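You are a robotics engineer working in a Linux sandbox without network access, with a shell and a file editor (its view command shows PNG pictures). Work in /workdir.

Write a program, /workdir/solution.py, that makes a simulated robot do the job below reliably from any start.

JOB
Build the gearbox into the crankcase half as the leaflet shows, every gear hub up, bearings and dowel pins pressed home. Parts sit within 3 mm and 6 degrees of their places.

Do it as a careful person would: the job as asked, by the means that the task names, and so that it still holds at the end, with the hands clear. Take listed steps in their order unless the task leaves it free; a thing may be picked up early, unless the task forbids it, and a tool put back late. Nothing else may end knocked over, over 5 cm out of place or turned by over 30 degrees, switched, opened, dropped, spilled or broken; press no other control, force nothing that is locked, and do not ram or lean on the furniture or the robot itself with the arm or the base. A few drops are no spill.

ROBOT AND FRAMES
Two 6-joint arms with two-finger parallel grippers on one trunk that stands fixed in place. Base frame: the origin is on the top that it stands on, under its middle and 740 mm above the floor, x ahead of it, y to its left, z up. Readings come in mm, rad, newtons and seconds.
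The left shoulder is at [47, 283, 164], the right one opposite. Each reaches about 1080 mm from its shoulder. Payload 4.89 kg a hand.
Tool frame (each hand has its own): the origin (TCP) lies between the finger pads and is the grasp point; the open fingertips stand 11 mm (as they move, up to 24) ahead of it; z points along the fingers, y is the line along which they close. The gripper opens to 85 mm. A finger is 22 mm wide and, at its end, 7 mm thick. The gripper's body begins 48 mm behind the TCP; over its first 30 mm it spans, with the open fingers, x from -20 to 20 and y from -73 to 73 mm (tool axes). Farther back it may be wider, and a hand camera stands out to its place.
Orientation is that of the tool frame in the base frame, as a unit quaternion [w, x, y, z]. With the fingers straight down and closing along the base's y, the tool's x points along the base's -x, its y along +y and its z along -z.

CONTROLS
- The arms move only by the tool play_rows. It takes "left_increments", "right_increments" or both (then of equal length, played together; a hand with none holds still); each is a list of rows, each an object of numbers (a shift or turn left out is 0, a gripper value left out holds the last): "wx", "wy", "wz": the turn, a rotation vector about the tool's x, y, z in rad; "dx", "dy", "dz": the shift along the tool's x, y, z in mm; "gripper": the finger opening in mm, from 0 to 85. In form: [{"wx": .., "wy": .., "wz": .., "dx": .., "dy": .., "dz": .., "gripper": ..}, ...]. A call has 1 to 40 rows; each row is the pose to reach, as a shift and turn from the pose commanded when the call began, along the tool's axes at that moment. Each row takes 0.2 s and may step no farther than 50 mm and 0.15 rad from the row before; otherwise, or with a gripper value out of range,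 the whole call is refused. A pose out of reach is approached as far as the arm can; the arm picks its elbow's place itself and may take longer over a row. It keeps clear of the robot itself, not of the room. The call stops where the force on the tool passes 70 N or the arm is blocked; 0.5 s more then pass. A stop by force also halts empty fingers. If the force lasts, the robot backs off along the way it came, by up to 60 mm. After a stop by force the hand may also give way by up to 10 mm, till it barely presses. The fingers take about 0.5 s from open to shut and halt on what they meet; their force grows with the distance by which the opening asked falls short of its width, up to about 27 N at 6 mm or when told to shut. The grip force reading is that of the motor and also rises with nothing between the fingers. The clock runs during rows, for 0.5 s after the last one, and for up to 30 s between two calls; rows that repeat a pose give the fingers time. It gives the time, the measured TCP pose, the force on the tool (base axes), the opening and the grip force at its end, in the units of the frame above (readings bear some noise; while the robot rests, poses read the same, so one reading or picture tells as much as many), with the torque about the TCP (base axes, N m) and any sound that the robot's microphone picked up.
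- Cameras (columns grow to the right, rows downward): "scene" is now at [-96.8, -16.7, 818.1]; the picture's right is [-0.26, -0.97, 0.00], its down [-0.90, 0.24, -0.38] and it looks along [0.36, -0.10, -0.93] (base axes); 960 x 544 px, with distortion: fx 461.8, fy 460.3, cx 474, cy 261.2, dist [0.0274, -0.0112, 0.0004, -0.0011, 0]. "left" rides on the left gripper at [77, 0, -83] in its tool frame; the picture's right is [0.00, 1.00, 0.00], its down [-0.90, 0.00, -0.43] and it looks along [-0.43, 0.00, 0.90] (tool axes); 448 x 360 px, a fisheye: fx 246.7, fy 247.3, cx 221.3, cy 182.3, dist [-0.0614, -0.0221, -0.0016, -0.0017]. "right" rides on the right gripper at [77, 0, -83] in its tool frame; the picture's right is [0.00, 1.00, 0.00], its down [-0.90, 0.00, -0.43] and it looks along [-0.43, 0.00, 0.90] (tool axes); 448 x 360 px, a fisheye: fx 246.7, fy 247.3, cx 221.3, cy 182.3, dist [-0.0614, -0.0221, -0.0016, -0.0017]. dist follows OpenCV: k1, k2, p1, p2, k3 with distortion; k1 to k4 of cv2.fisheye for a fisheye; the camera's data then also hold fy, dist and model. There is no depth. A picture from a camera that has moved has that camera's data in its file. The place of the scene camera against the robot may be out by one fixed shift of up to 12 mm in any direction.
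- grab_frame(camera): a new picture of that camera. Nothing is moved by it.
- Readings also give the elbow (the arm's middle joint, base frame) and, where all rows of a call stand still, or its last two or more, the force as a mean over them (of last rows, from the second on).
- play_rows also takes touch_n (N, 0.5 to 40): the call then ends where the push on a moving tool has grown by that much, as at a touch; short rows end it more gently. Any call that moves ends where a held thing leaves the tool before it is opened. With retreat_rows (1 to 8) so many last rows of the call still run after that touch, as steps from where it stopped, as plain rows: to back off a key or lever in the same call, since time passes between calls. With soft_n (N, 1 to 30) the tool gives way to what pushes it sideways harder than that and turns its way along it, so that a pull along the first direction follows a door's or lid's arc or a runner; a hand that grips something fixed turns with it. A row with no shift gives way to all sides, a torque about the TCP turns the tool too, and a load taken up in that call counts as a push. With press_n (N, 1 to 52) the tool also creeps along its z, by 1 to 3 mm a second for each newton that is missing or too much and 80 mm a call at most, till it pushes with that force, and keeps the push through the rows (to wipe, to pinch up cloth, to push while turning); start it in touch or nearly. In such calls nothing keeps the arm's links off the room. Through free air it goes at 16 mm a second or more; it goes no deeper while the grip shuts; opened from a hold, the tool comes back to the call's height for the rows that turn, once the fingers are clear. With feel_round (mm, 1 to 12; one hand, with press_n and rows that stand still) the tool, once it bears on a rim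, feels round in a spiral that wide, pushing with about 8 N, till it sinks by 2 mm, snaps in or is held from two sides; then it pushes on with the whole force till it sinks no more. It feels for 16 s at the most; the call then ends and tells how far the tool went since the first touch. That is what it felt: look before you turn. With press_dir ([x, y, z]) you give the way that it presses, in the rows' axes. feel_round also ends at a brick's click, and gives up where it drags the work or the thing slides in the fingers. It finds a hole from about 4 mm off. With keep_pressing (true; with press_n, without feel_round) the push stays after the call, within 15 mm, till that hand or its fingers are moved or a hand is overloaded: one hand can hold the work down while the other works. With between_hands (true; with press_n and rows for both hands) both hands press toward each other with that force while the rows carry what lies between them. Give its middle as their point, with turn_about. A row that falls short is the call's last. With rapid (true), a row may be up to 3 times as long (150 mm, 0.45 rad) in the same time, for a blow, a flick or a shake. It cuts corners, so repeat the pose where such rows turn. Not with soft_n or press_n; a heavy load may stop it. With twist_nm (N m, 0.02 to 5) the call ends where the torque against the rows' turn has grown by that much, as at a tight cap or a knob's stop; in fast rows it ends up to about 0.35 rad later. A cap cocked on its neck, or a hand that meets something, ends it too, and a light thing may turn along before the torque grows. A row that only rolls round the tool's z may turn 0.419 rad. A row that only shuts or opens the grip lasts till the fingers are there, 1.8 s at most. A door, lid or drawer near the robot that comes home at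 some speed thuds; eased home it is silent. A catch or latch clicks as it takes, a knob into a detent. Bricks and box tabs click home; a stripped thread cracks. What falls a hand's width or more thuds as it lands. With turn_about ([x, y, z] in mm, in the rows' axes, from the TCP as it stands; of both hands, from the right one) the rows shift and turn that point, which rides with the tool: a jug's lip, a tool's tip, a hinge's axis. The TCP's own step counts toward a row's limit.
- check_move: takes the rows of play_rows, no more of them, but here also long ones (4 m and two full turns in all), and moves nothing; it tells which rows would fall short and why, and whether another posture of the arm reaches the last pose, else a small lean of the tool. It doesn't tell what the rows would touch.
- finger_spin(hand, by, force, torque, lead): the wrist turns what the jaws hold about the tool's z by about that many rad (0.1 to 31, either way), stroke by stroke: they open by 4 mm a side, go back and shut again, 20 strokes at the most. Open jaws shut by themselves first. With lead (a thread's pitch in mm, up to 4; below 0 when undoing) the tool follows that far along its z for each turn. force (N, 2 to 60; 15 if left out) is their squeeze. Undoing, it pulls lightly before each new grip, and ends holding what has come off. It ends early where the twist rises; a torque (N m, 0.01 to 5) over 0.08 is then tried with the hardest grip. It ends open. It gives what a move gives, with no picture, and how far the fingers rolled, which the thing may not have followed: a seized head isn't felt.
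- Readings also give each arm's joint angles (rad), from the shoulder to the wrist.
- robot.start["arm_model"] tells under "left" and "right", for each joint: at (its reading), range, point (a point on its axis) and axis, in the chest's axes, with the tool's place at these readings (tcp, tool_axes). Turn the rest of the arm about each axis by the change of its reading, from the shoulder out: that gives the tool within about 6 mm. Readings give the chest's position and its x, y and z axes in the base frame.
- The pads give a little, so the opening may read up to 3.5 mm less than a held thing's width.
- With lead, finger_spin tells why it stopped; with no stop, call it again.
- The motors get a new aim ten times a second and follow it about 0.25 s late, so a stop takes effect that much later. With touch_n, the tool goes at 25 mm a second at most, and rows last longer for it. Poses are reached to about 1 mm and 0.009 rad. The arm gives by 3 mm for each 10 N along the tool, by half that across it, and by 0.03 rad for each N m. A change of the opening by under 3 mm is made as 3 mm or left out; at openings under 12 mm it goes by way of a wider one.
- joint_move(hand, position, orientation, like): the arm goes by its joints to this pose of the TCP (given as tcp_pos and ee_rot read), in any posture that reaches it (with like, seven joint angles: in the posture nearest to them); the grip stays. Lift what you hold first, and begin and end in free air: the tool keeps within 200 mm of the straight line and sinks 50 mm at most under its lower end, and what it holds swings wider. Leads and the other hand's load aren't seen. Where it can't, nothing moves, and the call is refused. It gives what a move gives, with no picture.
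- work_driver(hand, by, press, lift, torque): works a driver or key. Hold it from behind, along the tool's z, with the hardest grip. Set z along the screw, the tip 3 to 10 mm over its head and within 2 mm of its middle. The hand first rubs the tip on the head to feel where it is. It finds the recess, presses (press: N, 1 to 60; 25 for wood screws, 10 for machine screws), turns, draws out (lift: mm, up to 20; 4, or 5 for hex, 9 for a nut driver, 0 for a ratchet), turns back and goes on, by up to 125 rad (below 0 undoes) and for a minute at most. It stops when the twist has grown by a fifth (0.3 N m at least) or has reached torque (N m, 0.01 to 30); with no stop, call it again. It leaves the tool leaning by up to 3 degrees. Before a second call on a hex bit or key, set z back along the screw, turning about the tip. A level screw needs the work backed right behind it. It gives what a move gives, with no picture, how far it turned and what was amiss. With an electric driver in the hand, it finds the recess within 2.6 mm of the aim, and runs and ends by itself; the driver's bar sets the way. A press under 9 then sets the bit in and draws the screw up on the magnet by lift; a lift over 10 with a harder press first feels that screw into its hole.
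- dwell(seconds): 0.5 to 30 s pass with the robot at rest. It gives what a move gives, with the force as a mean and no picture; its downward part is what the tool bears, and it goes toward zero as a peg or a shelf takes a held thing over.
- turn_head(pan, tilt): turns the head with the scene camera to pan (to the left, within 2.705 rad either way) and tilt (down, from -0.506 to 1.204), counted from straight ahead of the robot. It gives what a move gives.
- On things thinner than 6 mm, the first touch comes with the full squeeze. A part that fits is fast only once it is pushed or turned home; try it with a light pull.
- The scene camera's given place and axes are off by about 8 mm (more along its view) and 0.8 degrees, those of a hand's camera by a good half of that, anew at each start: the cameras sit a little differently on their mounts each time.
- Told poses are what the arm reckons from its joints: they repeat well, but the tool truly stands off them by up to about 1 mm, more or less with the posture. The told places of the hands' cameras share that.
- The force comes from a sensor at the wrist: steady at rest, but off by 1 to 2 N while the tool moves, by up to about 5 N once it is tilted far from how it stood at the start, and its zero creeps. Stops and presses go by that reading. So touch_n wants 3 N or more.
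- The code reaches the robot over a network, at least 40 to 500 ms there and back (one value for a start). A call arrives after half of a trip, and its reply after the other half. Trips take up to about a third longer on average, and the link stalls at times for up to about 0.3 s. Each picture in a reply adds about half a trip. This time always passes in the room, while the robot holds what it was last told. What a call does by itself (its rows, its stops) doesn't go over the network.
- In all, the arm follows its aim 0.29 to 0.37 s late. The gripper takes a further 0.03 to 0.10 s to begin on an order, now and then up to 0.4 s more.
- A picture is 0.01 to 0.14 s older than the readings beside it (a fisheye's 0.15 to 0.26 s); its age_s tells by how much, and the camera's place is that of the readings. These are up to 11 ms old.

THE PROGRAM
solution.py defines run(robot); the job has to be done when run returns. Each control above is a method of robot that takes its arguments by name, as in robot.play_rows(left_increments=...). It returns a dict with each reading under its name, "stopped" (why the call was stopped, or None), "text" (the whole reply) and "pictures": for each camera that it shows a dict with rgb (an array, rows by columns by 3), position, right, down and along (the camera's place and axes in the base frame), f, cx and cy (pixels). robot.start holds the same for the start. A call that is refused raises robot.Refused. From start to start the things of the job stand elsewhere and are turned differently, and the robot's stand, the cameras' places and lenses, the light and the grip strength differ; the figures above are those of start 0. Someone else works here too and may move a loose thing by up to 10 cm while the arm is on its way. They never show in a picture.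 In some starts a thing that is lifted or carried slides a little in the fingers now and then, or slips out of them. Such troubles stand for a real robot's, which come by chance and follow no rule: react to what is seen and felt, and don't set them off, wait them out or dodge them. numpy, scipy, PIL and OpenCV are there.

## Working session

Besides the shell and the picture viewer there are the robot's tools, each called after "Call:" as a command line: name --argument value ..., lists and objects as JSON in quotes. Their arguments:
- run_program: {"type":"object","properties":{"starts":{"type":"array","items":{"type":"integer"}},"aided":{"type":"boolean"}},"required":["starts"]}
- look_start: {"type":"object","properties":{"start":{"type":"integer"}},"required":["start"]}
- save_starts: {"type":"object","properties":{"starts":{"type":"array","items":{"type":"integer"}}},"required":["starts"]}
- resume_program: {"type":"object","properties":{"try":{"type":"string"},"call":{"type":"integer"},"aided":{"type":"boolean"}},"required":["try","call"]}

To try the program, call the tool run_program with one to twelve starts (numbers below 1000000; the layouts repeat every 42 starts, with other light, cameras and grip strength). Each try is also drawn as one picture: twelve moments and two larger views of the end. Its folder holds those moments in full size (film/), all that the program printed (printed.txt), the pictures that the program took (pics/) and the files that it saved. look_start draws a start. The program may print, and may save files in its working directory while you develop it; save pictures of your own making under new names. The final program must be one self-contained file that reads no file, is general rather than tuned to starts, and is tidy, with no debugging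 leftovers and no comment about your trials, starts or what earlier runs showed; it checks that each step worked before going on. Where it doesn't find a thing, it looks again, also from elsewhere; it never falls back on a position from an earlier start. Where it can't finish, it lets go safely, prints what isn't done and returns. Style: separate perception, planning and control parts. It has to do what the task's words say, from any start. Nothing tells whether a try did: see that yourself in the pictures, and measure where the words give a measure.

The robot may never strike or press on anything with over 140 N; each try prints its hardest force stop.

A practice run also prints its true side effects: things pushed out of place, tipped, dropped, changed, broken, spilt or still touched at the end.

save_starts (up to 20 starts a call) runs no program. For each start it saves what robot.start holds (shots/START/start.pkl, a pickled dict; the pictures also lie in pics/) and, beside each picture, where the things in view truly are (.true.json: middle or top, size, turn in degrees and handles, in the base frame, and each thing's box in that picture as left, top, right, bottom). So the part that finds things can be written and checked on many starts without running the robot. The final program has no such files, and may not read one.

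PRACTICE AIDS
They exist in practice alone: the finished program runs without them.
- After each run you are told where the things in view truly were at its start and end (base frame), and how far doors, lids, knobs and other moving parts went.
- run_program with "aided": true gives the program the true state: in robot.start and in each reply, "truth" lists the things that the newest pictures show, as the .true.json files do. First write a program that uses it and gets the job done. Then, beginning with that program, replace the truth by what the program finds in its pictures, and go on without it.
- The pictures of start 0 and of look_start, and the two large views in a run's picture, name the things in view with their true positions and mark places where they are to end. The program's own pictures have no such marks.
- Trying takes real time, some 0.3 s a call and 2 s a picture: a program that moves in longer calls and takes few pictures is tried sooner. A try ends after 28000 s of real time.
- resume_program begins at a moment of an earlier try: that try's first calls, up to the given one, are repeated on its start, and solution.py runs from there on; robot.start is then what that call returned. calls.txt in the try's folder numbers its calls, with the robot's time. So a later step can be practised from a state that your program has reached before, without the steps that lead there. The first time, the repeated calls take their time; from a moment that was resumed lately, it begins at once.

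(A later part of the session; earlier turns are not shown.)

```bash
cd /workdir && cat src/c_picture.py src/d_parts.py
```

```text
# ======================================================================================
# Perception
# ======================================================================================

# From the logarithms of red, green and blue to brightness, greenness and warmth.
SHADES = np.array([[0.3, 0.5, 0.2], [-1.0, 2.0, -1.0], [1.0, 0.0, -1.0]], np.float32).T


class Picture:
    """A picture with its camera: maps points of the room to pixels."""

    def __init__(self, data):
        self.rgb = np.asarray(data["rgb"], np.float32)
        self.focal = np.array([data["f"], data.get("fy", data["f"])], float)
        self.centre = np.array([data["cx"], data["cy"]], float)
        self.dist = np.array(data.get("dist", np.zeros(5)), float)
        self.fisheye = data.get("model") == "fisheye"
        u, _, v = np.linalg.svd(np.array([data["right"], data["down"], data["along"]], float).T)
        self.told = self.pose = Pose(np.array(data["position"], float), u @ v)
        self.shades = np.log(self.rgb + 12) @ SHADES
        self.usable = np.ones(self.rgb.shape[:2], np.uint8)
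        if self.fisheye:
            rows, columns = np.indices(self.usable.shape)
            outer = np.hypot(columns - self.centre[0], rows - self.centre[1]) > 0.92 * self.centre[0]
            self.usable[outer & (blur(self.rgb.max(2), 1) < 9)] = 0
            self.usable = cv2.erode(self.usable, np.ones((9, 9), np.uint8))

    @cached_property
    def colours(self):
        return colour_maps(self)

    def correct(self, mount):
        """Allow for the camera's error on its mount: a shift and a turn in its own axes."""
        self.pose = self.told @ Pose(mount[:3], from_rotvec(mount[3:]))
        return self

    def project(self, points):
        local = (np.asarray(points, float) - self.pose.p) @ self.pose.R
        x, y, z, k = local[..., 0], local[..., 1], local[..., 2], self.dist
        if self.fisheye:
            radius = np.hypot(x, y) + 1e-9
            angle = np.minimum(np.arctan2(radius, z), 1.35)
            a2 = angle ** 2
            scale = angle * (1 + a2 * (k[0] + a2 * (k[1] + a2 * (k[2] + a2 * k[3])))) / radius
            u, v = x * scale, y * scale
        else:
            z = np.maximum(z, np.hypot(x, y) / 1.6 + 1e-9)
            x, y = x / z, y / z
            r2 = x * x + y * y
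            gain = 1 + r2 * (k[0] + r2 * (k[1] + r2 * k[4]))
            u = x * gain + 2 * k[2] * x * y + k[3] * (r2 + 2 * x * x)
            v = y * gain + k[2] * (r2 + 2 * y * y) + 2 * k[3] * x * y
        return np.stack([u, v], -1) * self.focal + self.centre

    def sample(self, image, points, how=cv2.INTER_LINEAR):
        """Values of an image of this picture's size at an (n, m, 3) array of points."""
        return cv2.remap(image, self.project(points).astype(np.float32), None, how)

    def pixel_size(self, points):
        """About how many mm of a level face one pixel spans at these points."""
        rays = points - self.pose.p
        return norm(rays) ** 1.5 / np.sqrt(np.maximum(-rays[..., 2], 1)) / self.focal[0]

    def sees(self, points):
        return self.sample(self.usable, points, cv2.INTER_NEAREST) > 0

    def hide(self, centres, radii):
        """Mark what these balls cover as not to be used."""
        rays = centres - self.pose.p
        far = norm(rays)
        rays, spread = rays / far[:, None], np.arcsin(np.minimum(radii / far, 1))
        ahead = (np.arccos(rays @ self.pose.R[:, 2]) - spread < 1.1) & (radii < 0.9 * far)
        across = np.cross(rays, self.pose.R[:, 0] + 0.01)
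        across /= norm(across)[:, None]
        rings = circle(1.0, 12)[:, :2] @ np.stack([across, np.cross(rays, across)], 1)
        rings = rays[:, None] * np.cos(spread)[:, None, None] + rings * np.sin(spread)[:, None, None]
        for ring in self.project(self.pose.p + 100 * rings[ahead]):
            cv2.fillConvexPoly(self.usable, cv2.convexHull(ring.astype(np.int32)), 0)

    def onto_level(self, points, z=0.0):
        """Where points appear on the level plane at height z."""
        eye = self.pose.p
        rays = np.asarray(points, float) - eye
        return eye + rays * (z - eye[2]) / np.minimum(rays[..., 2:], -1.0)


def blur(image, sigma):
    return cv2.GaussianBlur(image, (0, 0), sigma)


def peak(scores):
    """The highest score of a map and its place, between cells."""
    row, column = np.unravel_index(np.argmax(scores), scores.shape)
    place = np.array([column, row], float)
    for axis, line in enumerate((scores[row, max(column - 1, 0):column + 2],
                                 scores[max(row - 1, 0):row + 2, column])):
        if len(line) == 3 and line[0] + line[2] < 2 * line[1]:
            place[axis] += 0.5 * (line[0] - line[2]) / (line[0] + line[2] - 2 * line[1])
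    return float(scores[row, column]), place


def best_shift(picture, shapes, grid, reach):
    """The level shift, within reach, at which painted shapes of free colours explain most of a picture's edges.

    Returns the share that they explain, and the shift.
    """
    cells = int(reach / grid.step)
    points = grid.widened(cells).points()
    seen = picture.sees(points).astype(np.float32)
    pixel, broad = picture.pixel_size(points[len(points) // 2, 0]) / grid.step, 2.5 / grid.step
    shades = picture.sample(picture.shades, points) * seen[..., None]
    shades = (shades - blur(shades, broad) / (blur(seen, broad)[..., None] + 1e-6)) * seen[..., None]
    masks = [blur(mask, 0.8 * pixel) for mask in grid.paint(shapes, max(label for label, _ in shapes))]
    masks = np.array([mask - blur(mask, broad) for mask in masks])
    inner = (slice(cells, -cells),) * 2
    flat = (masks * seen[inner]).reshape(len(masks), -1)
    unmix = np.linalg.inv(flat @ flat.T + 0.3 / grid.step ** 2 * np.eye(len(masks)))
    sums = np.array([[cv2.matchTemplate(shade, mask, cv2.TM_CCORR) for mask in masks] for shade in cv2.split(shades)])
    explained, place = peak(np.einsum("cixy,ij,cjxy->xy", sums, unmix, sums))
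    return explained / (np.sum(shades[inner] ** 2) + 1e-6), at_height((place - cells) * grid.step, 0)


# ---- the crankcase

RIM_MATCH = 0.22    # the least score of a rim that is truly there


def rim_shapes(case):
    """The rim as seen from above: 1 its bright face, 2 the inside, 3 the bolt holes, 4 the dowel holes."""
    discs = lambda label, places, radius: [(label, circle(radius)[:, :2] + place) for place in places]
    shapes = ([(1, rim_outline()), (2, rim_outline(RIM_WIDTH))] + discs(1, BOLT_HOLES, 6.6) + discs(1, DOWEL_HOLES, 9.5)
              + discs(3, BOLT_HOLES, 2.6) + discs(4, DOWEL_HOLES, 5.3))
    return [(label, outline @ case.R[:2, :2].T + case.p[:2]) for label, outline in shapes]


def find_rim(picture, middle, half, yaws, step):
    """How well the rim matches at best in one picture, and the crankcase's pose there."""
    ridges = lambda image: blur(image, 1.0 / step) - blur(image, 4.0 / step)
    grid = Grid(middle, np.add(half, 122), step, RIM_Z)
    points = grid.points()
    detail = ridges(np.log(picture.sample(picture.rgb.mean(2), points) + 8))
    detail = (np.tanh(detail / 0.06) * picture.sees(points)).astype(np.float32)
    best = (-1.0, None)
    for yaw in yaws:
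        pattern = ridges(Grid((0, 0), 122, step).paint(rim_shapes(level_pose(0, 0, yaw)), 1)[0])
        score, place = peak(cv2.matchTemplate(detail, pattern / np.abs(pattern).sum(), cv2.TM_CCORR))
        if score > best[0]:
            best = (score, level_pose(*grid.place(*(place + len(pattern) // 2)), yaw))
    return best


def find_bosses(picture, case, reach):
    """The rim's bosses near where this pose of the crankcase puts them: their places in the case and their pixels."""
    places, pixels, shapes = [], [], rim_shapes(case)
    for hole in BOLT_HOLES + DOWEL_HOLES:
        centre = case.apply(at_height(hole, RIM_Z))
        if picture.sees((centre + circle(7.0, 12))[None]).all():
            share, shift = best_shift(picture, shapes, Grid(centre, 11 if hole in DOWEL_HOLES else 9, 0.4, RIM_Z), reach)
            if share > 0.55 and np.abs(shift).max() < reach - 0.5:
                places.append(at_height(hole, RIM_Z))
                pixels.append(picture.project(centre + shift))
    return np.array(places), np.array(pixels)


def calibrate(pictures, case):
    """A hand camera's error on its mount and the crankcase's pose, from views of the rim all round."""
    rims = lambda mount: [find_rim(picture.correct(mount), case.p, 35, [case.yaw], 1.5) for picture in pictures]
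    mount = max((np.r_[0, 0, depth, 0, 0, 0.0] for depth in range(-15, 16, 5)),
                key=lambda mount: sum(score for score, _ in rims(mount)))
    poses = [pose for _, pose in rims(mount)]
    for reach in (4.0, 2.5, 2.0):
        seen = [(picture, *find_bosses(picture.correct(mount), pose, reach)) for picture, pose in zip(pictures, poses)]
        seen = [view for view in seen if len(view[1]) >= 3]
        if len(seen) < 3:
            raise Trouble("the crankcase's rim is not seen well enough")

        def errors(values):
            pose = level_pose(*values[6:])
            misses = [picture.correct(values[:6]).project(pose.apply(places)) - pixels
                      for picture, places, pixels in seen]
            return np.r_[np.concatenate(misses).ravel(), values[:3] / 10, values[3:6] / 0.015]

        fit = least_squares(errors, np.r_[mount, case.p[:2], case.yaw], loss="soft_l1", f_scale=0.5,
                            x_scale=[1, 1, 1, 0.005, 0.005, 0.005, 1, 1, 0.01])
        mount, case = fit.x[:6], level_pose(*fit.x[6:])
        poses = [case] * len(pictures)
    if np.median(np.abs(fit.fun)) > 0.7:
        raise Trouble("the views of the crankcase's rim disagree")
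    return mount, case


def refit_case(picture, case):
    """The crankcase's pose as this one picture shows it, which takes out the arm's small errors."""
    places, pixels = find_bosses(picture, case, 3.0)
    if len(places) < 3:
        return case
    errors = lambda values: np.r_[(picture.project((case @ level_pose(*values)).apply(places)) - pixels).ravel(),
                                  values / [6, 6, 0.01, 4]]
    fit = least_squares(errors, np.zeros(4), loss="soft_l1", f_scale=0.4, x_scale=[1, 1, 0.01, 1])
    return case @ level_pose(*fit.x)


# ---- the parts

def ramp(values, low, high):
    return np.clip((values - low) / (high - low), 0, 1)


def colour_maps(picture):
    """How surely each pixel is of each of the parts' colours, judged against the green table round it."""
    shades, usable = blur(picture.shades, 0.6), picture.usable > 0
    small = lambda image: cv2.resize(image, None, fx=0.25, fy=0.25, interpolation=cv2.INTER_AREA)
    spread = lambda image: cv2.resize(blur(image, 3) + 0.1 * blur(image, 14), usable.shape[::-1])
    greenish = usable & (shades[..., 1] > 0.17)
    table = np.median(shades[greenish], axis=0) if greenish.any() else np.zeros(3)
    for darkest in (-1.0, -0.35):
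        bright, green, warm = np.moveaxis(shades - table, -1, 0)
        bare = (usable & (np.abs(green) < 0.11) & (np.abs(warm) < 0.2) & (bright > darkest)).astype(np.float32) + 1e-5
        table = spread(small(shades * bare[..., None])) / spread(small(bare))[..., None]
    bright, green, warm = np.moveaxis(shades - table, -1, 0)
    grey, tinted = ramp(-green, 0.08, 0.2), ramp(warm, 0.22, 0.48)
    neutral = (1 - tinted) * ramp(warm, -0.4, -0.22)
    reddish = ramp(-green, 0.0, 0.12)
    glare = ramp(picture.rgb.min(2), 190, 240)
    return {"black": neutral * np.maximum(grey * ramp(-bright, -0.3, 0.1), ramp(-bright, 0.35, 0.7)),
            "silver": neutral * grey * ramp(bright, -0.4, 0.0),
            "orange": np.maximum(tinted * reddish, 0.6 * glare),
            "yellow": np.maximum(tinted * (1 - reddish), 0.6 * glare),
            "blue": grey * ramp(-warm, 0.2, 0.4)}


def faces(part):
    """What is seen of a part from above, from the bottom up: (colour or None, points, whether to take their hull)."""
    kind, colour = part.kind, part.kind.colour
    disc = lambda paint, radius, z: (paint, circle(radius) + z * UP, False)
    wall = lambda paint, radius, low, high: (paint, np.vstack([circle(radius) + z * UP for z in (low, high)]), True)
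    radius, top = kind.radius, kind.height
    if kind.family == "gear":
        hub = kind.slices[1][0]
        dark = colour if colour == "black" else None
        return [wall(None, radius + 0.8, 0, 10), wall(dark, radius - 1.4, 0, 10), disc(None, radius + 1.0, 10),
                disc(colour, radius - 1.0, 10), wall(dark, hub, 10, top), disc(colour, hub, top),
                disc(None if dark else "steel", kind.bore, top)]
    if kind.family == "bearing":
        ring = 0.22 * (radius - kind.bore)
        return [wall(None, radius, 0, top), disc("steel", radius, top), disc(colour, radius - ring, top),
                disc("steel", kind.bore + 1.3 * ring, top), disc("steel", kind.bore, top)]
    if kind.jaws:
        outer = kind.jaws + 5.3
        arc = lambda size, start, end: size * heading(np.linspace(start, end, 14)) + [FORK_REACH, 0, 0]
        root = np.pi - np.arcsin(6 / outer)
        half = np.vstack([[0, 6, 0], arc(outer, root, 80 * DEG), arc(kind.jaws, 80 * DEG, np.pi)])
        blade = np.vstack([half, half[::-1] @ MIRROR])
        return [(None, blade, False), (None, blade + FORK_BLADE / 2 * UP, False), (colour, blade + FORK_BLADE * UP, False),
                wall(None, radius, 0, top), disc(colour, radius, top), disc(None, kind.bore, top)]
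    if kind is DRUM:
        pieces = [wall("silver" if part.lying else None, *kind.slices[0]), wall(colour, *kind.slices[1]),
                  wall(None, *kind.slices[2])]
        star = circle(1.0, 48) * np.tile([15.2, 14.6, 11.0, 9.8, 9.4, 9.8, 11.0, 14.6], 6)[:, None] + top * UP
        if part.lying:
            return [pieces[0], pieces[2], pieces[1]]
        return pieces[:2] + [disc(colour, radius, kind.slices[1][2]), ("silver", star, False)]
    if kind is BLOCK:
        square = circle(kind.grip / np.sqrt(2), 4) @ rot(2, np.pi / 4)
        return [(None, np.vstack([square, square + top * UP]), True), (colour, square + top * UP, False),
                disc(None, kind.bore, top)]
    return [wall(None, radius, 0, top), wall(colour, radius - 1.2, 0, top)]


def face_level(part):
    """The height of a part's most telling face."""
    if part.lying:
        return part.middle[2]
    return part.pose.p[2] + (FORK_BLADE if part.kind.jaws else 10.0 if part.kind.family == "gear" else part.kind.height)


def outlines(picture, part, step):
    """A part's faces as the camera would see them: their colours, numbered outlines, and a grid round them."""
    level, paints, shapes = face_level(part), [], []
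    for paint, points, hull in faces(part):
        outline = picture.onto_level(part.pose.apply(points), level)[:, :2]
        paints.append(paint)
        shapes.append((len(paints), cv2.convexHull(outline.astype(np.float32))[:, 0] if hull else outline))
    points = np.vstack([outline for _, outline in shapes])
    return paints, shapes, Grid((points.min(0) + points.max(0)) / 2, np.ptp(points, axis=0) / 2 + 6, step, level)


def match_colours(picture, part, reach):
    """The part, shifted within reach to where its colours fit best and end at its outline; that fit is its score."""
    pixel = picture.pixel_size(part.middle)
    paints, shapes, grid = outlines(picture, part, float(np.clip(0.8 * pixel, 0.7, 1.4)))
    masks = grid.paint(shapes, len(paints))
    area = lambda *chosen: sum(mask for mask, paint in zip(masks, paints) if paint in chosen)
    cells = int(reach / grid.step) + 1
    points = grid.widened(cells).points()
    seen = picture.sees(points).astype(np.float32)
    total = lambda image, weights: cv2.matchTemplate(image, weights, cv2.TM_CCORR)
    colours = set(paints) & set(picture.colours)
    fit, in_view = 0.0, 1.0
    for colour in colours:
        own, allowed = area(colour), area(colour, None, "silver" if colour == "black" else colour)
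        found = picture.sample(picture.colours[colour], points) * seen
        inside, outside = own * (1.04 - blur(own, 2.0 / grid.step)), (1 - allowed) * blur(allowed, 2.2 / grid.step)
        for sign, weights in ((1, inside), (-1, outside)):
            visible = total(seen, weights) + 1e-3
            fit = fit + sign * total(found, weights) / visible / len(colours)
            in_view = np.minimum(in_view, visible / (weights.sum() + 1e-3))
    score, place = peak(fit * ramp(in_view, 0.25, 0.6))
    return Part(part.kind, part.pose.moved(at_height((place - cells) * grid.step, 0)), score, pixel)


def resting(kind, middle, yaw=0.0, lying=False):
    """A part on the table with its middle over this point."""
    if lying:
        return Part(kind, lying_pose(kind, middle, yaw))
    return Part(kind, level_pose(*(at_height(middle, 0) - 24 * bool(kind.jaws) * heading(yaw))[:2], yaw))


def turned(part, angle):
    """The part turned about the upright through its middle."""
    return replace(part, pose=Pose(part.middle, rot(2, angle)) @ part.pose.moved(-part.middle))


def search(picture, kind, middle, reach):
    """The best match for a kind of part near a point, however it is turned."""
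    tries = []
    if kind is not DOWEL:
        tries += [resting(kind, middle, yaw) for yaw in TURNS[:max(kind.period // 10, 1)]]
    if kind in (DOWEL, DRUM):
        tries += [resting(kind, middle, yaw, lying=True) for yaw in TURNS[:18 if kind is DOWEL else 36:2]]
    best = max((match_colours(picture, part, reach) for part in tries), key=lambda part: part.score)
    return follow_up(picture, best, 4.0, 9 * DEG) if best.score > 0.15 else best


def follow_up(picture, part, reach, swing):
    """The best match for a part near its present pose."""
    angles = np.linspace(-swing, swing, 2 * int(swing / (4 * DEG)) + 1) if part.shows_yaw else [0.0]
    return max((match_colours(picture, turned(part, angle), reach) for angle in angles), key=lambda part: part.score)


def sharpen(picture, part, reach=2.5):
    """The part's pose to a fraction of a pixel, from its edges; with the share of them that it explains as its score."""
    def shifted(part):
        _, shapes, grid = outlines(picture, part, 0.4)
        share, shift = best_shift(picture, shapes, grid, reach)
        return replace(part, pose=part.pose.moved(shift), score=share)

    if part.shows_yaw:
        for swing in np.array([3.0, 1.0]) * (DEG if part.kind.jaws else 2.5 * DEG):
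            tries = [shifted(turned(part, angle)) for angle in (-swing, 0, swing)]
            place = peak(np.array([[each.score for each in tries]]))[1][0]
            part = turned(tries[round(place)], (place - round(place)) * swing)
    return shifted(part)


def recognise(picture, part, reach):
    """The part as a close picture shows it near where it is thought to lie; None if it is not there."""
    kind = part.kind
    found = search(picture, kind, part.middle, reach)
    rivals = [search(picture, rival, found.middle, 5.0) for rival in KINDS
              if rival is not kind and rival.colour == kind.colour and rival.family in (kind.family, "block")]
    if found.score < max([0.4] + [rival.score for rival in rivals]):
        return None
    found = replace(sharpen(picture, found), score=found.score)
    return turned(found, np.pi) if kind is DOWEL and np.cos(found.yaw - part.yaw) < 0 else found


# ---- the table as a whole

def open_table(picture, room, grid, coarsest=3.6, covered=()):
    """The cells of a grid that a picture shows finely enough, hidden by neither robot, crankcase nor leaflet."""
    hulls = [cv2.convexHull(picture.onto_level(solid, grid.z)[:, :2].astype(np.float32))[:, 0] for solid in room.solids()]
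    hulls += [picture.onto_level(circle(radius + 5, 16) + [x, y, z], grid.z)[:, :2]
              for part in covered for x, y, radius, top in part.columns() for z in np.linspace(0, top, 3)]
    hidden = grid.paint([(1, np.clip(hull, -3e4, 3e4)) for hull in hulls], 1)[0] > 0
    points = grid.points()
    return picture.sees(points) & (picture.pixel_size(points) < coarsest) & ~hidden & room.on_table(points)


def sightings(picture, room, kinds, known, coarsest):
    """Everything in a picture, beside the known parts, that may be a part of these kinds."""
    grid = room.table_grid(2.0)
    points, allowed, found = grid.points(), open_table(picture, room, grid, coarsest, known), []
    for colour in sorted({kind.colour for kind in kinds}):
        patches = blur(picture.sample(picture.colours[colour], points) * allowed, 1.5 / grid.step) > 0.35
        for *corner, width, height, cells in cv2.connectedComponentsWithStats(patches.astype(np.uint8))[2][1:]:
            middle = grid.place(*(np.add(corner, (width / 2, height / 2)) - 0.5))
            size = max(width, height) * grid.step
            for kind in kinds:
                span = 2 * kind.radius + 45 * bool(kind.jaws)
                if kind.colour == colour and cells * grid.step ** 2 > 3 * span and 0.6 * span < size < 200:
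                    found.append(search(picture, kind, middle, max(size - span, 0) / 2 + 8))
    return [part for part in found if part.score > 0.3]


def in_plain_view(picture, room, part):
    grid = Grid(part.middle, part.kind.radius + 20 * bool(part.kind.jaws), 4.0, 8.0)
    return open_table(picture, room, grid).mean() > 0.7


def overlap(one, another):
    """How deep two parts would reach into each other."""
    return max(a[2] + b[2] - np.hypot(a[0] - b[0], a[1] - b[1]) for a in one.columns() for b in another.columns())


def judged(pictures, room, part):
    """A part checked in the pictures that show its place best: the sharpest match, with their mean score."""
    finest = sorted(pictures, key=lambda picture: picture.pixel_size(part.middle))
    views = [picture for picture in finest if picture.pixel_size(part.middle) < max(1.2 * part.pixel, 1.5)
             and in_plain_view(picture, room, part)][:3]
    views = [follow_up(picture, part, 7.0 if part.pixel < 1.8 else 20.0, 8 * DEG) for picture in views] or [part]
    score = np.average([view.score for view in views], weights=[view.pixel ** -2 for view in views])
    return replace(max(views, key=lambda view: view.score ** 2 / view.pixel), score=score)


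def likeliest(parts, kinds, known):
    """The known parts and the best of the others, one for each entry of kinds at most and no two in one place."""
    chosen = list(known)
    for part in sorted(parts, key=lambda part: -part.score - 0.25 * bool(part.kind.jaws)):
        if (part.score > 0.33 and kinds.count(part.kind) > sum(each.kind is part.kind for each in chosen)
                and all(overlap(part, each) < 7 for each in chosen)):
            chosen.append(part)
    return chosen


def take_stock(pictures, room, kinds, known=()):
    """The loose parts, brought up to date with these pictures; the known ones are kept as they are."""
    parts = likeliest([judged(pictures, room, part) for part in room.loose if part not in known], kinds, known)
    for coarsest in (1.6, 3.6):
        for picture in pictures:
            sure = [part for part in parts if part.sure or part in known]
            wanted = [kind for kind in KINDS if kinds.count(kind) > sum(part.kind is kind for part in sure)]
            if wanted:
                seen = [judged(pictures, room, part) for part in sightings(picture, room, wanted, sure, coarsest)]
                parts = likeliest(parts + seen, kinds, known)
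    return parts


def find_leaflet(picture, room):
    """How well the white margin along the leaflet's foot and sides matches at best, and the leaflet's pose there."""
    grid = Grid(room.leaflet.p, (140, 260), 2.0)
    points = grid.widened(70).points()
    white = picture.sample(picture.colours["silver"] * ramp(blur(picture.shades[..., 0], 0.6), 4.2, 4.8), points)
    best = (-1.0, None)
    for yaw in np.arange(-12, 12.1, 1.5) * DEG:
        pose = room.leaflet @ level_pose(0, 0, yaw)
        sheet = lambda out: picture.onto_level(pose.apply(
            [(x, side * (LEAFLET_HALF + out), LEAFLET_SLOPE * max(x, 0))
             for x, side in ((-out, 1), (40, 1), (40, -1), (-out, -1))]))
        beside, margin, _ = grid.paint([(1, sheet(8)), (2, sheet(0)), (3, sheet(-8))], 3)
        pattern = margin / margin.sum() - beside / beside.sum()
        score, place = peak(cv2.matchTemplate(white * picture.sees(points), pattern, cv2.TM_CCORR))
        if score > best[0]:
            best = (score, pose.moved(at_height((place - 70) * grid.step, 0)))
    return best
```

```bash
cd /workdir && cat src/f_plan.py
```

```text
# ======================================================================================
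# Planning
# ======================================================================================

LOOK_LIFTS = (75.0, 32.0)       # heights over a grasp from which the hand looks at the part
HANDY = 14.0                    # a move that costs less is made without more ado
POSTURE_WEIGHTS = np.array([400, 1, 1, 250, 250, 110.0])    # mm of travel that each unit counts as
FOLDED = np.array([0.0, 80.0, 670.0, 0.0, np.pi / 2, 0.0])      # the hand drawn up and in, clear of all else
TABLE_GAP = 1.2                 # between the fingertips and the table where a lying part is taken
DOWEL_BITE = 6.5                # so much of a dowel's end lies between the pads at the least


@dataclass
class Move:
    """A part taken by one hand and brought somewhere."""
    hand: str
    grasp: Pose         # the tool where it takes the part
    held: Part          # the part in the tool's frame
    goal: Pose          # the part where it is let go
    cost: float
    fits: bool = True   # into the crankcase, or else onto the table

    def repeats(self, move):
        return (self.hand == move.hand and norm(self.grasp.p - move.grasp.p) < 15
                and norm(to_rotvec(self.grasp.R.T @ move.grasp.R)) < 15 * DEG)


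def opening_for(kind):
    return kind.grip + 18


def grasp_poses(part, turns, tilts):
    """Tool poses that take a part between level pads, the hand leaning by tilts about the closing line."""
    kind = part.kind
    R = rot(2, turns) @ rot(1, tilts) @ DOWN
    slope, tip = np.sin(tilts), fingertip(kind.grip)
    if part.lying:
        # The pads reach as far past the axis as the table allows; leaning, they leave a dowel's far end free.
        spot = part.pose.apply([0, 0, 0.62 * kind.height if kind is DRUM else 0.5 * kind.height])
        depth = np.minimum((kind.radius - TABLE_GAP - 11 * np.abs(slope)) / np.cos(tilts), 11.0)
        ahead = np.maximum(DOWEL_BITE - kind.height / 2 - depth / (np.abs(slope) + 1e-9), 0) * (kind is DOWEL)
        spot = spot + R[..., 2] * [1, 1, 0] * (ahead / (np.abs(slope) + 1e-9))[..., None]
        return Pose(spot + R[..., 2] * (depth - tip)[..., None], R)
    shift = np.clip(slope * 24, -6, 6)      # the pads' low corner is brought toward the part's axis
    rise = kind.grip_z + np.abs(slope) * 11 - slope * shift
    end = part.pose.p + rise[..., None] * UP + R[..., 0] * shift[..., None]
    return Pose(end - tip * R[..., 2], R)


def held_as(part, tool):
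    """A part in the tool's frame once the jaws have shut on it.

    They centre it and turn a lying part straight. Round parts count as turned with the hand,
    and a dowel's foot is the end that points away from the hand.
    """
    kind, pose = part.kind, tool.inverse() @ part.pose
    if not kind.jaws:
        middle, axis = pose.apply(kind.height / 2 * UP), pose.R[:, 2]
        if part.lying:
            axis = np.sign(axis[0]) * np.array([tool.R[2, 2], 0, -tool.R[2, 0]]) * np.sign(tool.R[2, 2])
        if kind is DOWEL and axis[2] > 1e-6:
            axis = -axis
        R = rot(1, np.arctan2(axis[0], axis[2]))
        pose = Pose(middle - kind.height / 2 * R[:, 2], R)
    return Part(kind, Pose(pose.p * [1, 0, 1], pose.R))


def shortfall(gap, wanted):
    return np.maximum(wanted - gap, 0)


def tightness(arm, things, wanted=8):
    """The cost of a pose that leaves the arm and the hand these gaps."""
    return 0.3 * shortfall(arm, 15) + 2 * shortfall(arm, 0) + 0.8 * shortfall(things, wanted)


def travel_between(start, goal):
    return norm((goal - start) * POSTURE_WEIGHTS)


class Planner:
    """Chooses hands, grasps, postures and routes in a room."""

    def __init__(self, room):
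        self.room = room
        self.hands = []         # those whose cameras are calibrated
        self.random = np.random.default_rng(0)
        self.parked = {hand: self.parking_places(hand) for hand in HANDS}

    # ---- postures

    def parking_places(self, hand):
        """The folded arm, swung as far to either side as it can go."""
        places = [FOLDED]
        for swings in (np.arange(-0.5, -2.6, -0.5), (0.5, 1.0)):
            postures = [np.r_[swing, FOLDED[1:]] for swing in swings]
            places += takewhile(lambda posture: self.room.arm_gap(hand, posture[None])[0] > 0, postures)
        return places

    def column_gaps(self, hand, tools, lifts, width, skip=None):
        """Room to spare for the arm and for the hand, [lift, tool], as tools rise straight up."""
        raised = Pose(tools.p + np.reshape(lifts, (-1, 1, 1)) * UP,
                      np.broadcast_to(tools.R, (len(lifts),) + tools.R.shape))
        postures = posture_of(hand, raised)
        arm = self.room.arm_gap(hand, postures)
        things = np.full(arm.shape, -99.0)
        free = arm > -10
        if free.any():
            balls = Body(hand, postures[free]).balls(1)
            beside = [self.room.arms_gap(hand, balls, idle) for idle in self.parked[other(hand)]]
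            arm[free] = np.minimum(arm[free], np.max(beside, axis=0))
            things[free] = self.room.things_gap(hand_and_load(raised[free], width), skip)
        return arm, things

    def idle_postures(self, hand, tools, now):
        """Where the other arm may stand while this hand passes these poses, the handiest first."""
        balls = Body(hand, np.array([posture_of(hand, tool) for tool in tools])).balls(1)
        gap = lambda idle: self.room.arms_gap(hand, balls, idle).min()
        choices = sorted(self.parked[other(hand)], key=lambda idle: 5 * abs(idle[0] - now[0]) - min(gap(idle), 60))
        return [now] * bool(gap(now) >= min(max(map(gap, choices)) - 1, 30)) + choices[:3]

    def way_up(self, hand, tool, width, held):
        """How far the tool is to rise to be free, as far as the arm can follow."""
        wanted = self.room.safe_height(tool.p) - lowest(hand_and_load(tool, width, held))
        lifts = np.linspace(0, max(wanted, 0), 16)
        arm = self.room.arm_gap(hand, posture_of(hand, Pose(tool.p + lifts[:, None] * UP, np.array([tool.R] * 16))))
        return lifts[np.cumprod(arm > min(arm[0] - 5, -12)).sum() - 1]

    # ---- grasps and places

    def grasp_gaps(self, hand, part, tools):
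        """Room to spare for the arm and for the open hand on their way down to these poses round a part."""
        arm, things = self.column_gaps(hand, tools, (0.0, 6.0) + LOOK_LIFTS, opening_for(part.kind) + 2, skip=part)
        return arm.min(0), np.minimum(things[0] + 6 * (things[0] > 0), things[1:].min(0))

    def grasps(self, hand, part, tilts, skews=(0,)):
        """The ways to take a part, cheapest first, as (cost, tilt, tool). Skewed jaws turn a lying part straight."""
        turns = np.r_[skews, np.add(skews, 180)] * DEG if part.lying else TURNS
        turns, tilts = (a.ravel() for a in np.meshgrid(turns, np.array(tilts) * DEG))
        tools = grasp_poses(part, part.yaw + turns, tilts)
        arm, things = self.grasp_gaps(hand, part, tools)
        askew = np.abs(wrap(turns, np.pi))
        cost = tightness(arm, things) + 15 * askew * part.lying + 5 * (askew > 0.01) * bool(part.kind.jaws)
        return [(cost[i], tilts[i], tools[i]) for i in np.argsort(cost) if arm[i] > -8 and things[i] > 0.5]

    def fittings(self, hand, step, held):
        """The ways to fit a held part, cheapest first, as (cost, pose of the part where it is let go)."""
        kind = step.kind
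        seats = self.room.seat(step, turn=[0.0] if kind.jaws else TURNS)
        tools = seats @ held.pose.inverse()
        travel = step.entry - step.seat
        lifts = np.r_[np.linspace(0, travel, 9), travel + 14, SHAFT_TOP + 12 - step.seat]
        arm, things = self.column_gaps(hand, tools, lifts, kind.grip + 8)
        things = np.minimum.accumulate(things[::-1])[::-1]
        level = np.argmax(things > 1.0, axis=0)
        each = np.arange(len(level))
        drop, things, arm = lifts[level], things[level, each], arm.min(0)
        cost = tightness(arm, things, 5) + 0.4 * drop
        allowed = {"gear": min(35, max(travel - 30, 0)), "dowel": 3.5}.get(kind.family, 0)
        return [(cost[i], seats[i].moved(drop[i] * UP)) for i in np.argsort(cost)
                if arm[i] > -8 and things[i] > 1.0 and drop[i] <= allowed]

    def direct_moves(self, part, step):
        """Moves that take the part and fit it in one go, cheapest first."""
        moves = []
        best_tilt = 45 if part.lying else 0
        for hand in self.hands:
            known = {}
            for cost, tilt, tool in self.grasps(hand, part, (-55, -45, -35, 35, 45, 55) if part.lying else (0,)):
                held = held_as(part, tool)
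                if held.pose.R[2, 2] > -0.5:
                    continue
                key = tuple(held.pose.R.round(2).ravel() + 0.0)
                if key not in known:
                    known[key] = self.fittings(hand, step, held)[:1]
                moves += [Move(hand, tool, held, goal, cost + more + 0.2 * abs(abs(tilt) / DEG - best_tilt))
                          for more, goal in known[key]]
        return sorted(moves, key=lambda move: move.cost)

    def open_spots(self, part):
        """Free places on the table for a part, the handiest first."""
        room = self.room
        x, y = np.meshgrid(np.arange(-140, 200, 20.0), np.arange(-420, 460, 20.0))
        spots = room.case.apply(np.c_[x.ravel(), y.ravel(), np.zeros(x.size)])
        size = 36 if part.kind.jaws or part.kind is DRUM else part.kind.radius
        free = np.minimum(room.leaflet_distance(spots) - 30, norm(spots - room.case.apply([20, 0, 0])) - 120)
        for x, y, radius, _ in room.columns(part):
            free = np.minimum(free, norm(spots - [x, y, 0]) - radius)
        bases = np.array([norm(spots - at_height(SHOULDER_AT @ flip, 0)) for flip in (np.eye(3), MIRROR)])
        cost = (shortfall(free - size, 55) + 0.5 * shortfall(bases.min(0), 330) + shortfall(norm(spots), 190)
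                + 0.03 * norm(spots - part.middle))
        chosen = []
        for i in np.argsort(cost):
            if free[i] - size > 15 and all(norm(spots[i] - spot) > 70 for spot in chosen):
                chosen.append(spots[i])
        return chosen[:8]

    def set_downs(self, hand, part, tool, spot):
        """Poses in which this grasp can put the part down on a spot, roomiest first."""
        turned = rot(2, TURNS)
        resting = tool @ held_as(part, tool).pose
        offset = resting.p - at_height(Part(part.kind, resting).middle, 0)
        goals = Pose(spot + turned @ offset, turned @ resting.R)
        arm, things = self.grasp_gaps(hand, part, goals @ held_as(part, tool).pose.inverse())
        return [goals[i] for i in np.argsort(-np.minimum(arm, 40)) if arm[i] > 2 and things[i] > 3]

    def shifting_moves(self, part, step):
        """Moves that bring an awkward part to a spot from where it can be fitted, cheapest first."""
        skews = (-30, -15, 0, 15, 30) if part.kind is DOWEL else (0,)
        grasps = [(cost + 0.3 * abs(tilt) / DEG, hand, tool) for hand in self.hands
                  for cost, tilt, tool in self.grasps(hand, part, range(-40, 41, 10), skews)]
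        spots = self.open_spots(part)
        for cost, hand, tool in sorted(grasps, key=lambda grasp: grasp[0])[:12]:
            for spot in spots:
                goals = self.set_downs(hand, part, tool, spot)
                handy = (goal for goal in goals[::3][:5 if part.lying or part.kind.jaws else 1]
                         if self.cost_from(part, goal, step) < HANDY)
                goal = next(handy, None)
                if goal is not None:
                    yield Move(hand, tool, held_as(part, tool), goal, cost, fits=False)
                    break

    def cost_from(self, part, pose, step):
        """What it would cost to fit the part if it lay at this pose."""
        pose, part.pose = part.pose, pose
        moves = self.direct_moves(part, step)
        part.pose = pose
        return moves[0].cost if moves else np.inf

    def moves(self, part, step):
        """All moves worth trying for a step, the best first."""
        direct = self.direct_moves(part, step)
        yield from [move for move in direct if move.cost < HANDY][:8]
        yield from self.shifting_moves(part, step)
        yield from [move for move in direct if move.cost >= HANDY][:8]

    def presses(self, step, width, hand, now):
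        """Hands and upright tool poses with the fingertips on top of a fitted part; those near this pose come first."""
        top = self.room.seat(step, step.top + fingertip(width)).p
        tools = Pose(np.array([top] * len(TURNS)), rot(2, TURNS + (now @ Pose(0 * UP, DOWN)).yaw) @ DOWN)
        found = []
        for each in self.hands:
            arm, things = self.column_gaps(each, tools, (1.5, 15.0, 40.0), width)
            arm, things = arm.min(0), things.min(0)
            cost = tightness(arm, things, 4) + 3 * np.abs(wrap(TURNS)) + 5 * (TURNS > 0) + 20 * (each != hand)
            found += [(cost[i], each, tools[i]) for i in np.flatnonzero((arm > -8) & (things > 0.5))]
        return [choice[1:] for choice in sorted(found, key=lambda choice: choice[0])]

    # ---- views

    def views(self, hand, target, distances, tilts):
        """Tool poses from which the hand's camera looks down at a point."""
        turns, tilts, distances = (a.ravel() for a in np.meshgrid(TURNS, np.array(tilts) * DEG, distances))
        R = rot(2, turns) @ rot(1, tilts) @ DOWN
        along = R @ CAMERA_IN_TOOL.R[:, 2]
        tools = Pose(target - along * distances[:, None] - R @ CAMERA_IN_TOOL.p, R)
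        arm, things = self.column_gaps(hand, tools, (0.0,), 85.0)
        high = lowest(hand_and_load(tools, 85.0)) > TRAVEL_FLOOR
        return [tools[i] for i in np.flatnonzero((arm[0] > 2) & (things[0] > 22) & high & (along[:, 2] < -0.65))]

    def views_of_table(self, target, postures):
        """Hands and tool poses with a free line of sight to a spot on the table, the best first."""
        found = []
        for hand in self.hands:
            for tool in self.views(hand, target, np.array([235.0, 320.0]), range(-60, 61, 15)):
                eye, posture = (tool @ CAMERA_IN_TOOL).p, posture_of(hand, tool)
                sight = (np.linspace(eye, target, 9)[2:-1], np.full(6, 12.0))
                fixed = min(capsule_gap(sight, list(MAST) + Body(hand, posture).links[:5]),
                            self.room.arms_gap(hand, sight, None), box_distance(sight[0], *MAST_PLATE).min() - 12,
                            self.room.leaflet_distance(sight[0]).min() - 12)
                cost = (shortfall(fixed, 30) * 8 + norm(eye - target) + norm(eye[:2] - target[:2])
                        + 0.05 * travel_between(postures[hand], posture))
                found.append((cost, hand, tool))
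        return [choice[1:] for choice in sorted(found, key=lambda choice: choice[0])]

    def views_round(self, hand, target, count):
        """Views of a point with the fingers as upright as may be, spread over the wrist's range."""
        for tilts, distances in (((0,), (205, 250)), ((-15, 0, 15), (205, 250)), (range(-60, 61, 15), (230, 300))):
            tools = self.views(hand, target, np.array(distances, float), tilts)
            turns = np.array([posture_of(hand, tool)[5] for tool in tools])
            if len(tools) >= count and np.ptp(turns) > 2.5:
                break
        if not tools:
            return []
        spread = min(np.ptp(turns), 2 * np.pi * (count - 1) / count)
        wanted = (turns.min() + turns.max()) / 2 + np.linspace(-spread / 2, spread / 2, count)
        heights = np.array([tool.p[2] for tool in tools])
        return [tools[np.argmin(np.abs(turns - turn) + 0.002 * (-1) ** k * heights)] for k, turn in enumerate(wanted)]

    # ---- routes

    def route(self, hand, start, goal, idle, width, held=None):
        """Postures from start to goal between which the arm can go straight. Raises NoWay if there are none."""
        ends = np.array([start, goal])

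        def gaps(postures):
            balls = hand_and_load(Body(hand, postures).tool, width, held)
            return np.stack([self.room.arm_gap(hand, postures, idle), self.room.things_gap(balls) - 12,
                             lowest(balls) - TRAVEL_FLOOR], -1)

        owed = np.clip(1.0 - gaps(ends), 0, 200)

        def free(postures):
            # Close to an end the arm may be as tight as it is there.
            near = np.clip(1.5 - travel_between(postures[:, None], ends) / 100, 0, 1)
            return np.all(gaps(postures) + (near[..., None] * owed).max(1) >= 0, axis=-1)

        def passable(a, b):
            return free(np.linspace(a, b, int(travel_between(a, b) / 10) + 2)).all()

        if passable(start, goal):
            return [start, goal]
        for wildness in (0.0, 1.0, 2.0):
            nodes = self.waypoints(start, goal, wildness, held is not None)
            nodes = np.vstack([ends, nodes[free(nodes)]])
            lengths = travel_between(nodes[:, None], nodes) + 40
            sound = set()
            for _ in range(250):
                before = dijkstra(lengths, indices=1, return_predecessors=True)[1]
                if before[0] < 0:
                    break
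                path = [0]
                while path[-1] != 1:
                    path.append(before[path[-1]])
                for edge in set(zip(path, path[1:])) - sound:
                    if passable(*nodes[list(edge)]):
                        sound.add(edge)
                    else:
                        lengths[edge] = lengths[edge[::-1]] = 0
                if sound.issuperset(zip(path, path[1:])):
                    return list(nodes[path])
        raise NoWay(f"the {hand} arm has no way there")

    def waypoints(self, start, goal, wildness, holding):
        """Postures to go by: above and beside the straight way, and scattered more widely if asked."""
        nodes = []
        for share, turned in ((0, 0), (0, 1), (0.5, 0.5), (1, 0), (1, 1)):
            base = start + (goal - start) * [share, share, share, turned, turned, turned]
            nodes += [base + [0, out, up, 0, 0, 0] for out in (-120, 0, 120) for up in (0, 50, 120, 220, 350)]
        nodes = np.array(nodes)
        spread = wildness * np.array([0.3, 90, 60, 0.1 if holding else 0.25, 0.1 if holding else 0.25, 0.5])
        return np.vstack([nodes, nodes + self.random.normal(size=nodes.shape) * spread]) if wildness else nodes
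```

```bash
cd /workdir && cat src/g_control.py
```

```text
# ======================================================================================
# Control
# ======================================================================================

ROW_KEYS = ("dx", "dy", "dz", "wx", "wy", "wz")
GIVE = np.array([0.15, 0.15, 0.3])      # mm that the arm bends for each newton, along the tool's axes


def eased(count):
    """Shares of a way, row by row, that start and end gently."""
    speeds = np.minimum(np.arange(1, count + 1), np.arange(count, 0, -1)).clip(0, 3)
    return np.cumsum(speeds) / speeds.sum()


class Arm:
    """One arm: its readings, the pose that it is aiming at, and its moves."""

    def __init__(self, robot, hand):
        self.robot, self.hand = robot, hand
        self.mount = np.zeros(6)        # its camera's error
        self.held = None                # the part in its fingers, in the tool's frame
        self.snaps = 0                  # how often a push fit was heard to go home
        self.zero = np.zeros(3)
        self.read(robot.start)
        self.aim = self.pose

    def read(self, reply):
        w, x, y, z = reply[f"{self.hand}_ee_rot"]
        self.pose = Pose(np.array(reply[f"{self.hand}_tcp_pos"], float), Rotation.from_quat([x, y, z, w]).as_matrix())
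        self.force = np.array(reply[f"{self.hand}_force"], float)
        self.width = reply[f"{self.hand}_width"]
        self.snaps += "snap" in str(reply.get("heard"))

    @property
    def posture(self):
        return posture_of(self.hand, self.aim)

    @property
    def push(self):
        """The force on the tool since the last tare."""
        return self.force - self.zero

    def tare(self):
        self.zero = self.force

    # ---- moves

    def send(self, poses, grip, options):
        """One call with a row for each pose. Returns why it was stopped, if it was."""
        steps = [self.aim.inverse() @ pose for pose in poses]
        rows = [dict(zip(ROW_KEYS, map(float, np.r_[step.p, to_rotvec(step.R)]))) for step in steps]
        if grip is not None:
            rows[0]["gripper"] = float(grip)
        try:
            reply = self.robot.play_rows(**{f"{self.hand}_increments": rows}, **options)
        except self.robot.Refused as refusal:
            raise Trouble(f"a move of the {self.hand} arm was refused: {refusal}")
        self.read(reply)
        if any("out of reach" in key for key in reply):
            self.aim = self.pose
            raise Trouble(f"the {self.hand} arm fell short")
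        return reply["stopped"]

    def play(self, poses, grip=None, **options):
        """Go through these poses, one a row. Returns False if a touch or anything else cut the way short."""
        poses, restarts = list(poses), 0
        while poses:
            count = next((k for k, pose in enumerate(poses[:40]) if norm(to_rotvec(self.aim.R.T @ pose.R)) > 2.8), 40)
            batch = poses[:count]
            stopped = self.send(batch, grip, options)
            done, self.aim = self.where_stopped([self.aim] + batch) if stopped else (count, batch[-1])
            if self.held and self.width < self.held.kind.grip - 3:
                kind, self.held = self.held.kind, None
                raise Slipped(f"the {kind.name} has slipped out")
            poses = poses[done:]
            if stopped:
                # The robot also stops where the fingertips leave a thing that they only rested on.
                if "left the tool" not in stopped or restarts > 2:
                    return False
                poses, restarts = [self.aim.toward(poses[0], 0.5)] + poses, restarts + 1
        return True

    def where_stopped(self, way):
        """How many rows of a way were done, and the aim: on that way, as far beyond the tool as the arm has given."""
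        place = self.pose.p - self.pose.R @ (self.pose.R.T @ self.push * GIVE)
        dense = [(row, a.toward(b, share)) for row, (a, b) in enumerate(zip(way, way[1:]))
                 for share in np.linspace(0, 1, 6)]
        row, nearest = min(dense, key=lambda each: norm(each[1].p - place)
                           + 100 * norm(to_rotvec(each[1].R.T @ self.pose.R)))
        return row, nearest if norm(nearest.p - place) < 2.5 else Pose(place, self.pose.R)

    def line(self, goal, step=30.0, grip=None, **options):
        """Go straight to a pose, by at most so many mm a row."""
        length = max(norm(goal.p - self.aim.p), norm(to_rotvec(self.aim.R.T @ goal.R)) * step / 0.1)
        count = int(length / step) + 1
        shares = np.arange(1, count + 1) / count if step < 6 else eased(count + 2 * (length > 8))
        return self.play([self.aim.toward(goal, share) for share in shares], grip, **options)

    def shift(self, by, step=30.0, grip=None, **options):
        return self.line(self.aim.moved(by), step, grip, **options)

    def follow(self, postures, grip=None):
        """Go along a route, slowing at its corners."""
        poses, pace = [], 0.7 if self.held else 1.0
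        for start, end in zip(postures, postures[1:]):
            dense = np.linspace(start, end, 50)
            tools = Body(self.hand, dense).tool
            turns = Rotation.from_matrix(np.swapaxes(tools.R[:-1], 1, 2) @ tools.R[1:]).magnitude()
            efforts = np.max([norm(np.diff(tools.p, axis=0)) / 46, turns / 0.14,
                              np.abs(np.diff(joints_of(dense), axis=0)).max(1) / 0.2], axis=0)
            efforts = np.r_[0, np.cumsum(efforts + 1e-9)]
            shares = np.interp(eased(int(efforts[-1] / pace) + 3) * efforts[-1], efforts, np.linspace(0, 1, 50))
            poses += [Body(self.hand, start + share * (end - start)).tool for share in shares]
        self.tare()
        if not self.play(poses, grip):
            raise Trouble(f"the {self.hand} arm was stopped on its way")
        self.aim = self.aim.toward(self.pose, 0.3)      # so that errors in the reckoned aim do not add up

    def settle(self, goal):
        """Bring the measured pose to the goal."""
        for _ in range(2):
            miss = Pose(goal.p - self.pose.p, goal.R @ self.pose.R.T)
            if norm(miss.p) < 0.3 and norm(to_rotvec(miss.R)) < 0.008:
                break
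            self.line(Pose(self.aim.p + miss.p, miss.R @ self.aim.R))

    def set_grip(self, width):
        self.play([self.aim] * 2, width)

    def let_go(self, spare):
        kind, self.held = self.held.kind, None
        self.set_grip(kind.grip + spare)

    # ---- work by touch

    @property
    def foot(self):
        """The height of the held part's foot."""
        return (self.pose @ self.held.pose).p[2]

    @property
    def tips(self):
        """The height of the upright hand's fingertips."""
        return self.pose.p[2] - fingertip(self.width)

    def sink(self, foot, limit, step=2.0):
        """Lower the held part to this height unless it takes more than limit newtons. True if it got there."""
        self.shift((foot - (self.aim @ self.held.pose).p[2]) * UP, step, touch_n=limit)
        return self.foot < foot + 1.5

    def lean(self, force):
        """Bear down with about this force."""
        self.shift((self.push[2] - force) * GIVE[2] * UP, 1.5)

    def yield_sideways(self, gain):
        self.shift(np.clip(self.push * [gain, gain, 0], -2, 2))

    def feel_round(self, centre, radius=4.0, pitch=0.8):
        """Slide the held part in a widening spiral under a light push. True as soon as it sinks or catches."""
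        self.lean(4.0)
        level = self.foot
        for inner in np.arange(0.0, radius, pitch):
            count = int(np.clip(2 * np.pi * (inner + pitch) / pitch, 8, 20))
            shares = np.arange(1, count + 1) / count
            ring = at_height(centre, self.aim.p[2]) + (inner + pitch * shares)[:, None] * heading(2 * np.pi * shares)
            if not self.play([Pose(point, self.aim.R) for point in ring], touch_n=5) or self.foot < level - 0.7:
                return True
        return False

    def thread(self, foot):
        """Work the held part down to this height, onto a shaft or into a hole. True if it got there."""
        centre, blocked = self.aim.p.copy(), []
        for _ in range(10):
            if self.sink(foot, 10):
                if norm(self.push[:2]) > 2:
                    self.yield_sideways(0.17)
                return True
            self.lean(8)
            tries = sum(abs(level - self.foot) < 0.6 for level in blocked)
            blocked.append(self.foot)
            if tries >= 4:
                break
            if self.push[2] > 5 and (norm(self.push[:2]) < 1.6 or tries == 2):
                if not self.feel_round(centre):
                    break
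            else:
                self.yield_sideways(0.25)
        return False

    def swing_home(self, seat):
        """Lower a fork on its rail, turning it a little farther either way till its jaws pass the hub."""
        start = self.aim.R
        self.sink(seat + 10, 8, 5.0)
        for angle in (0, 1, -1, 2, -2, 3, -3, 4, -4, 5, -5, 6, -6):
            self.line(Pose(self.aim.p, rot(2, 1.2 * DEG * angle) @ start))
            self.sink(seat, 5, 1.5)
            if self.foot < seat + 4.3:
                return True
            self.sink(seat + 10, 8, 5.0)
        return False

    def press(self, force):
        """Bear down on what lies under the fingertips, harder and harder."""
        for _ in range(6):
            if self.push[2] > force - 4:
                break
            self.lean(force)
```

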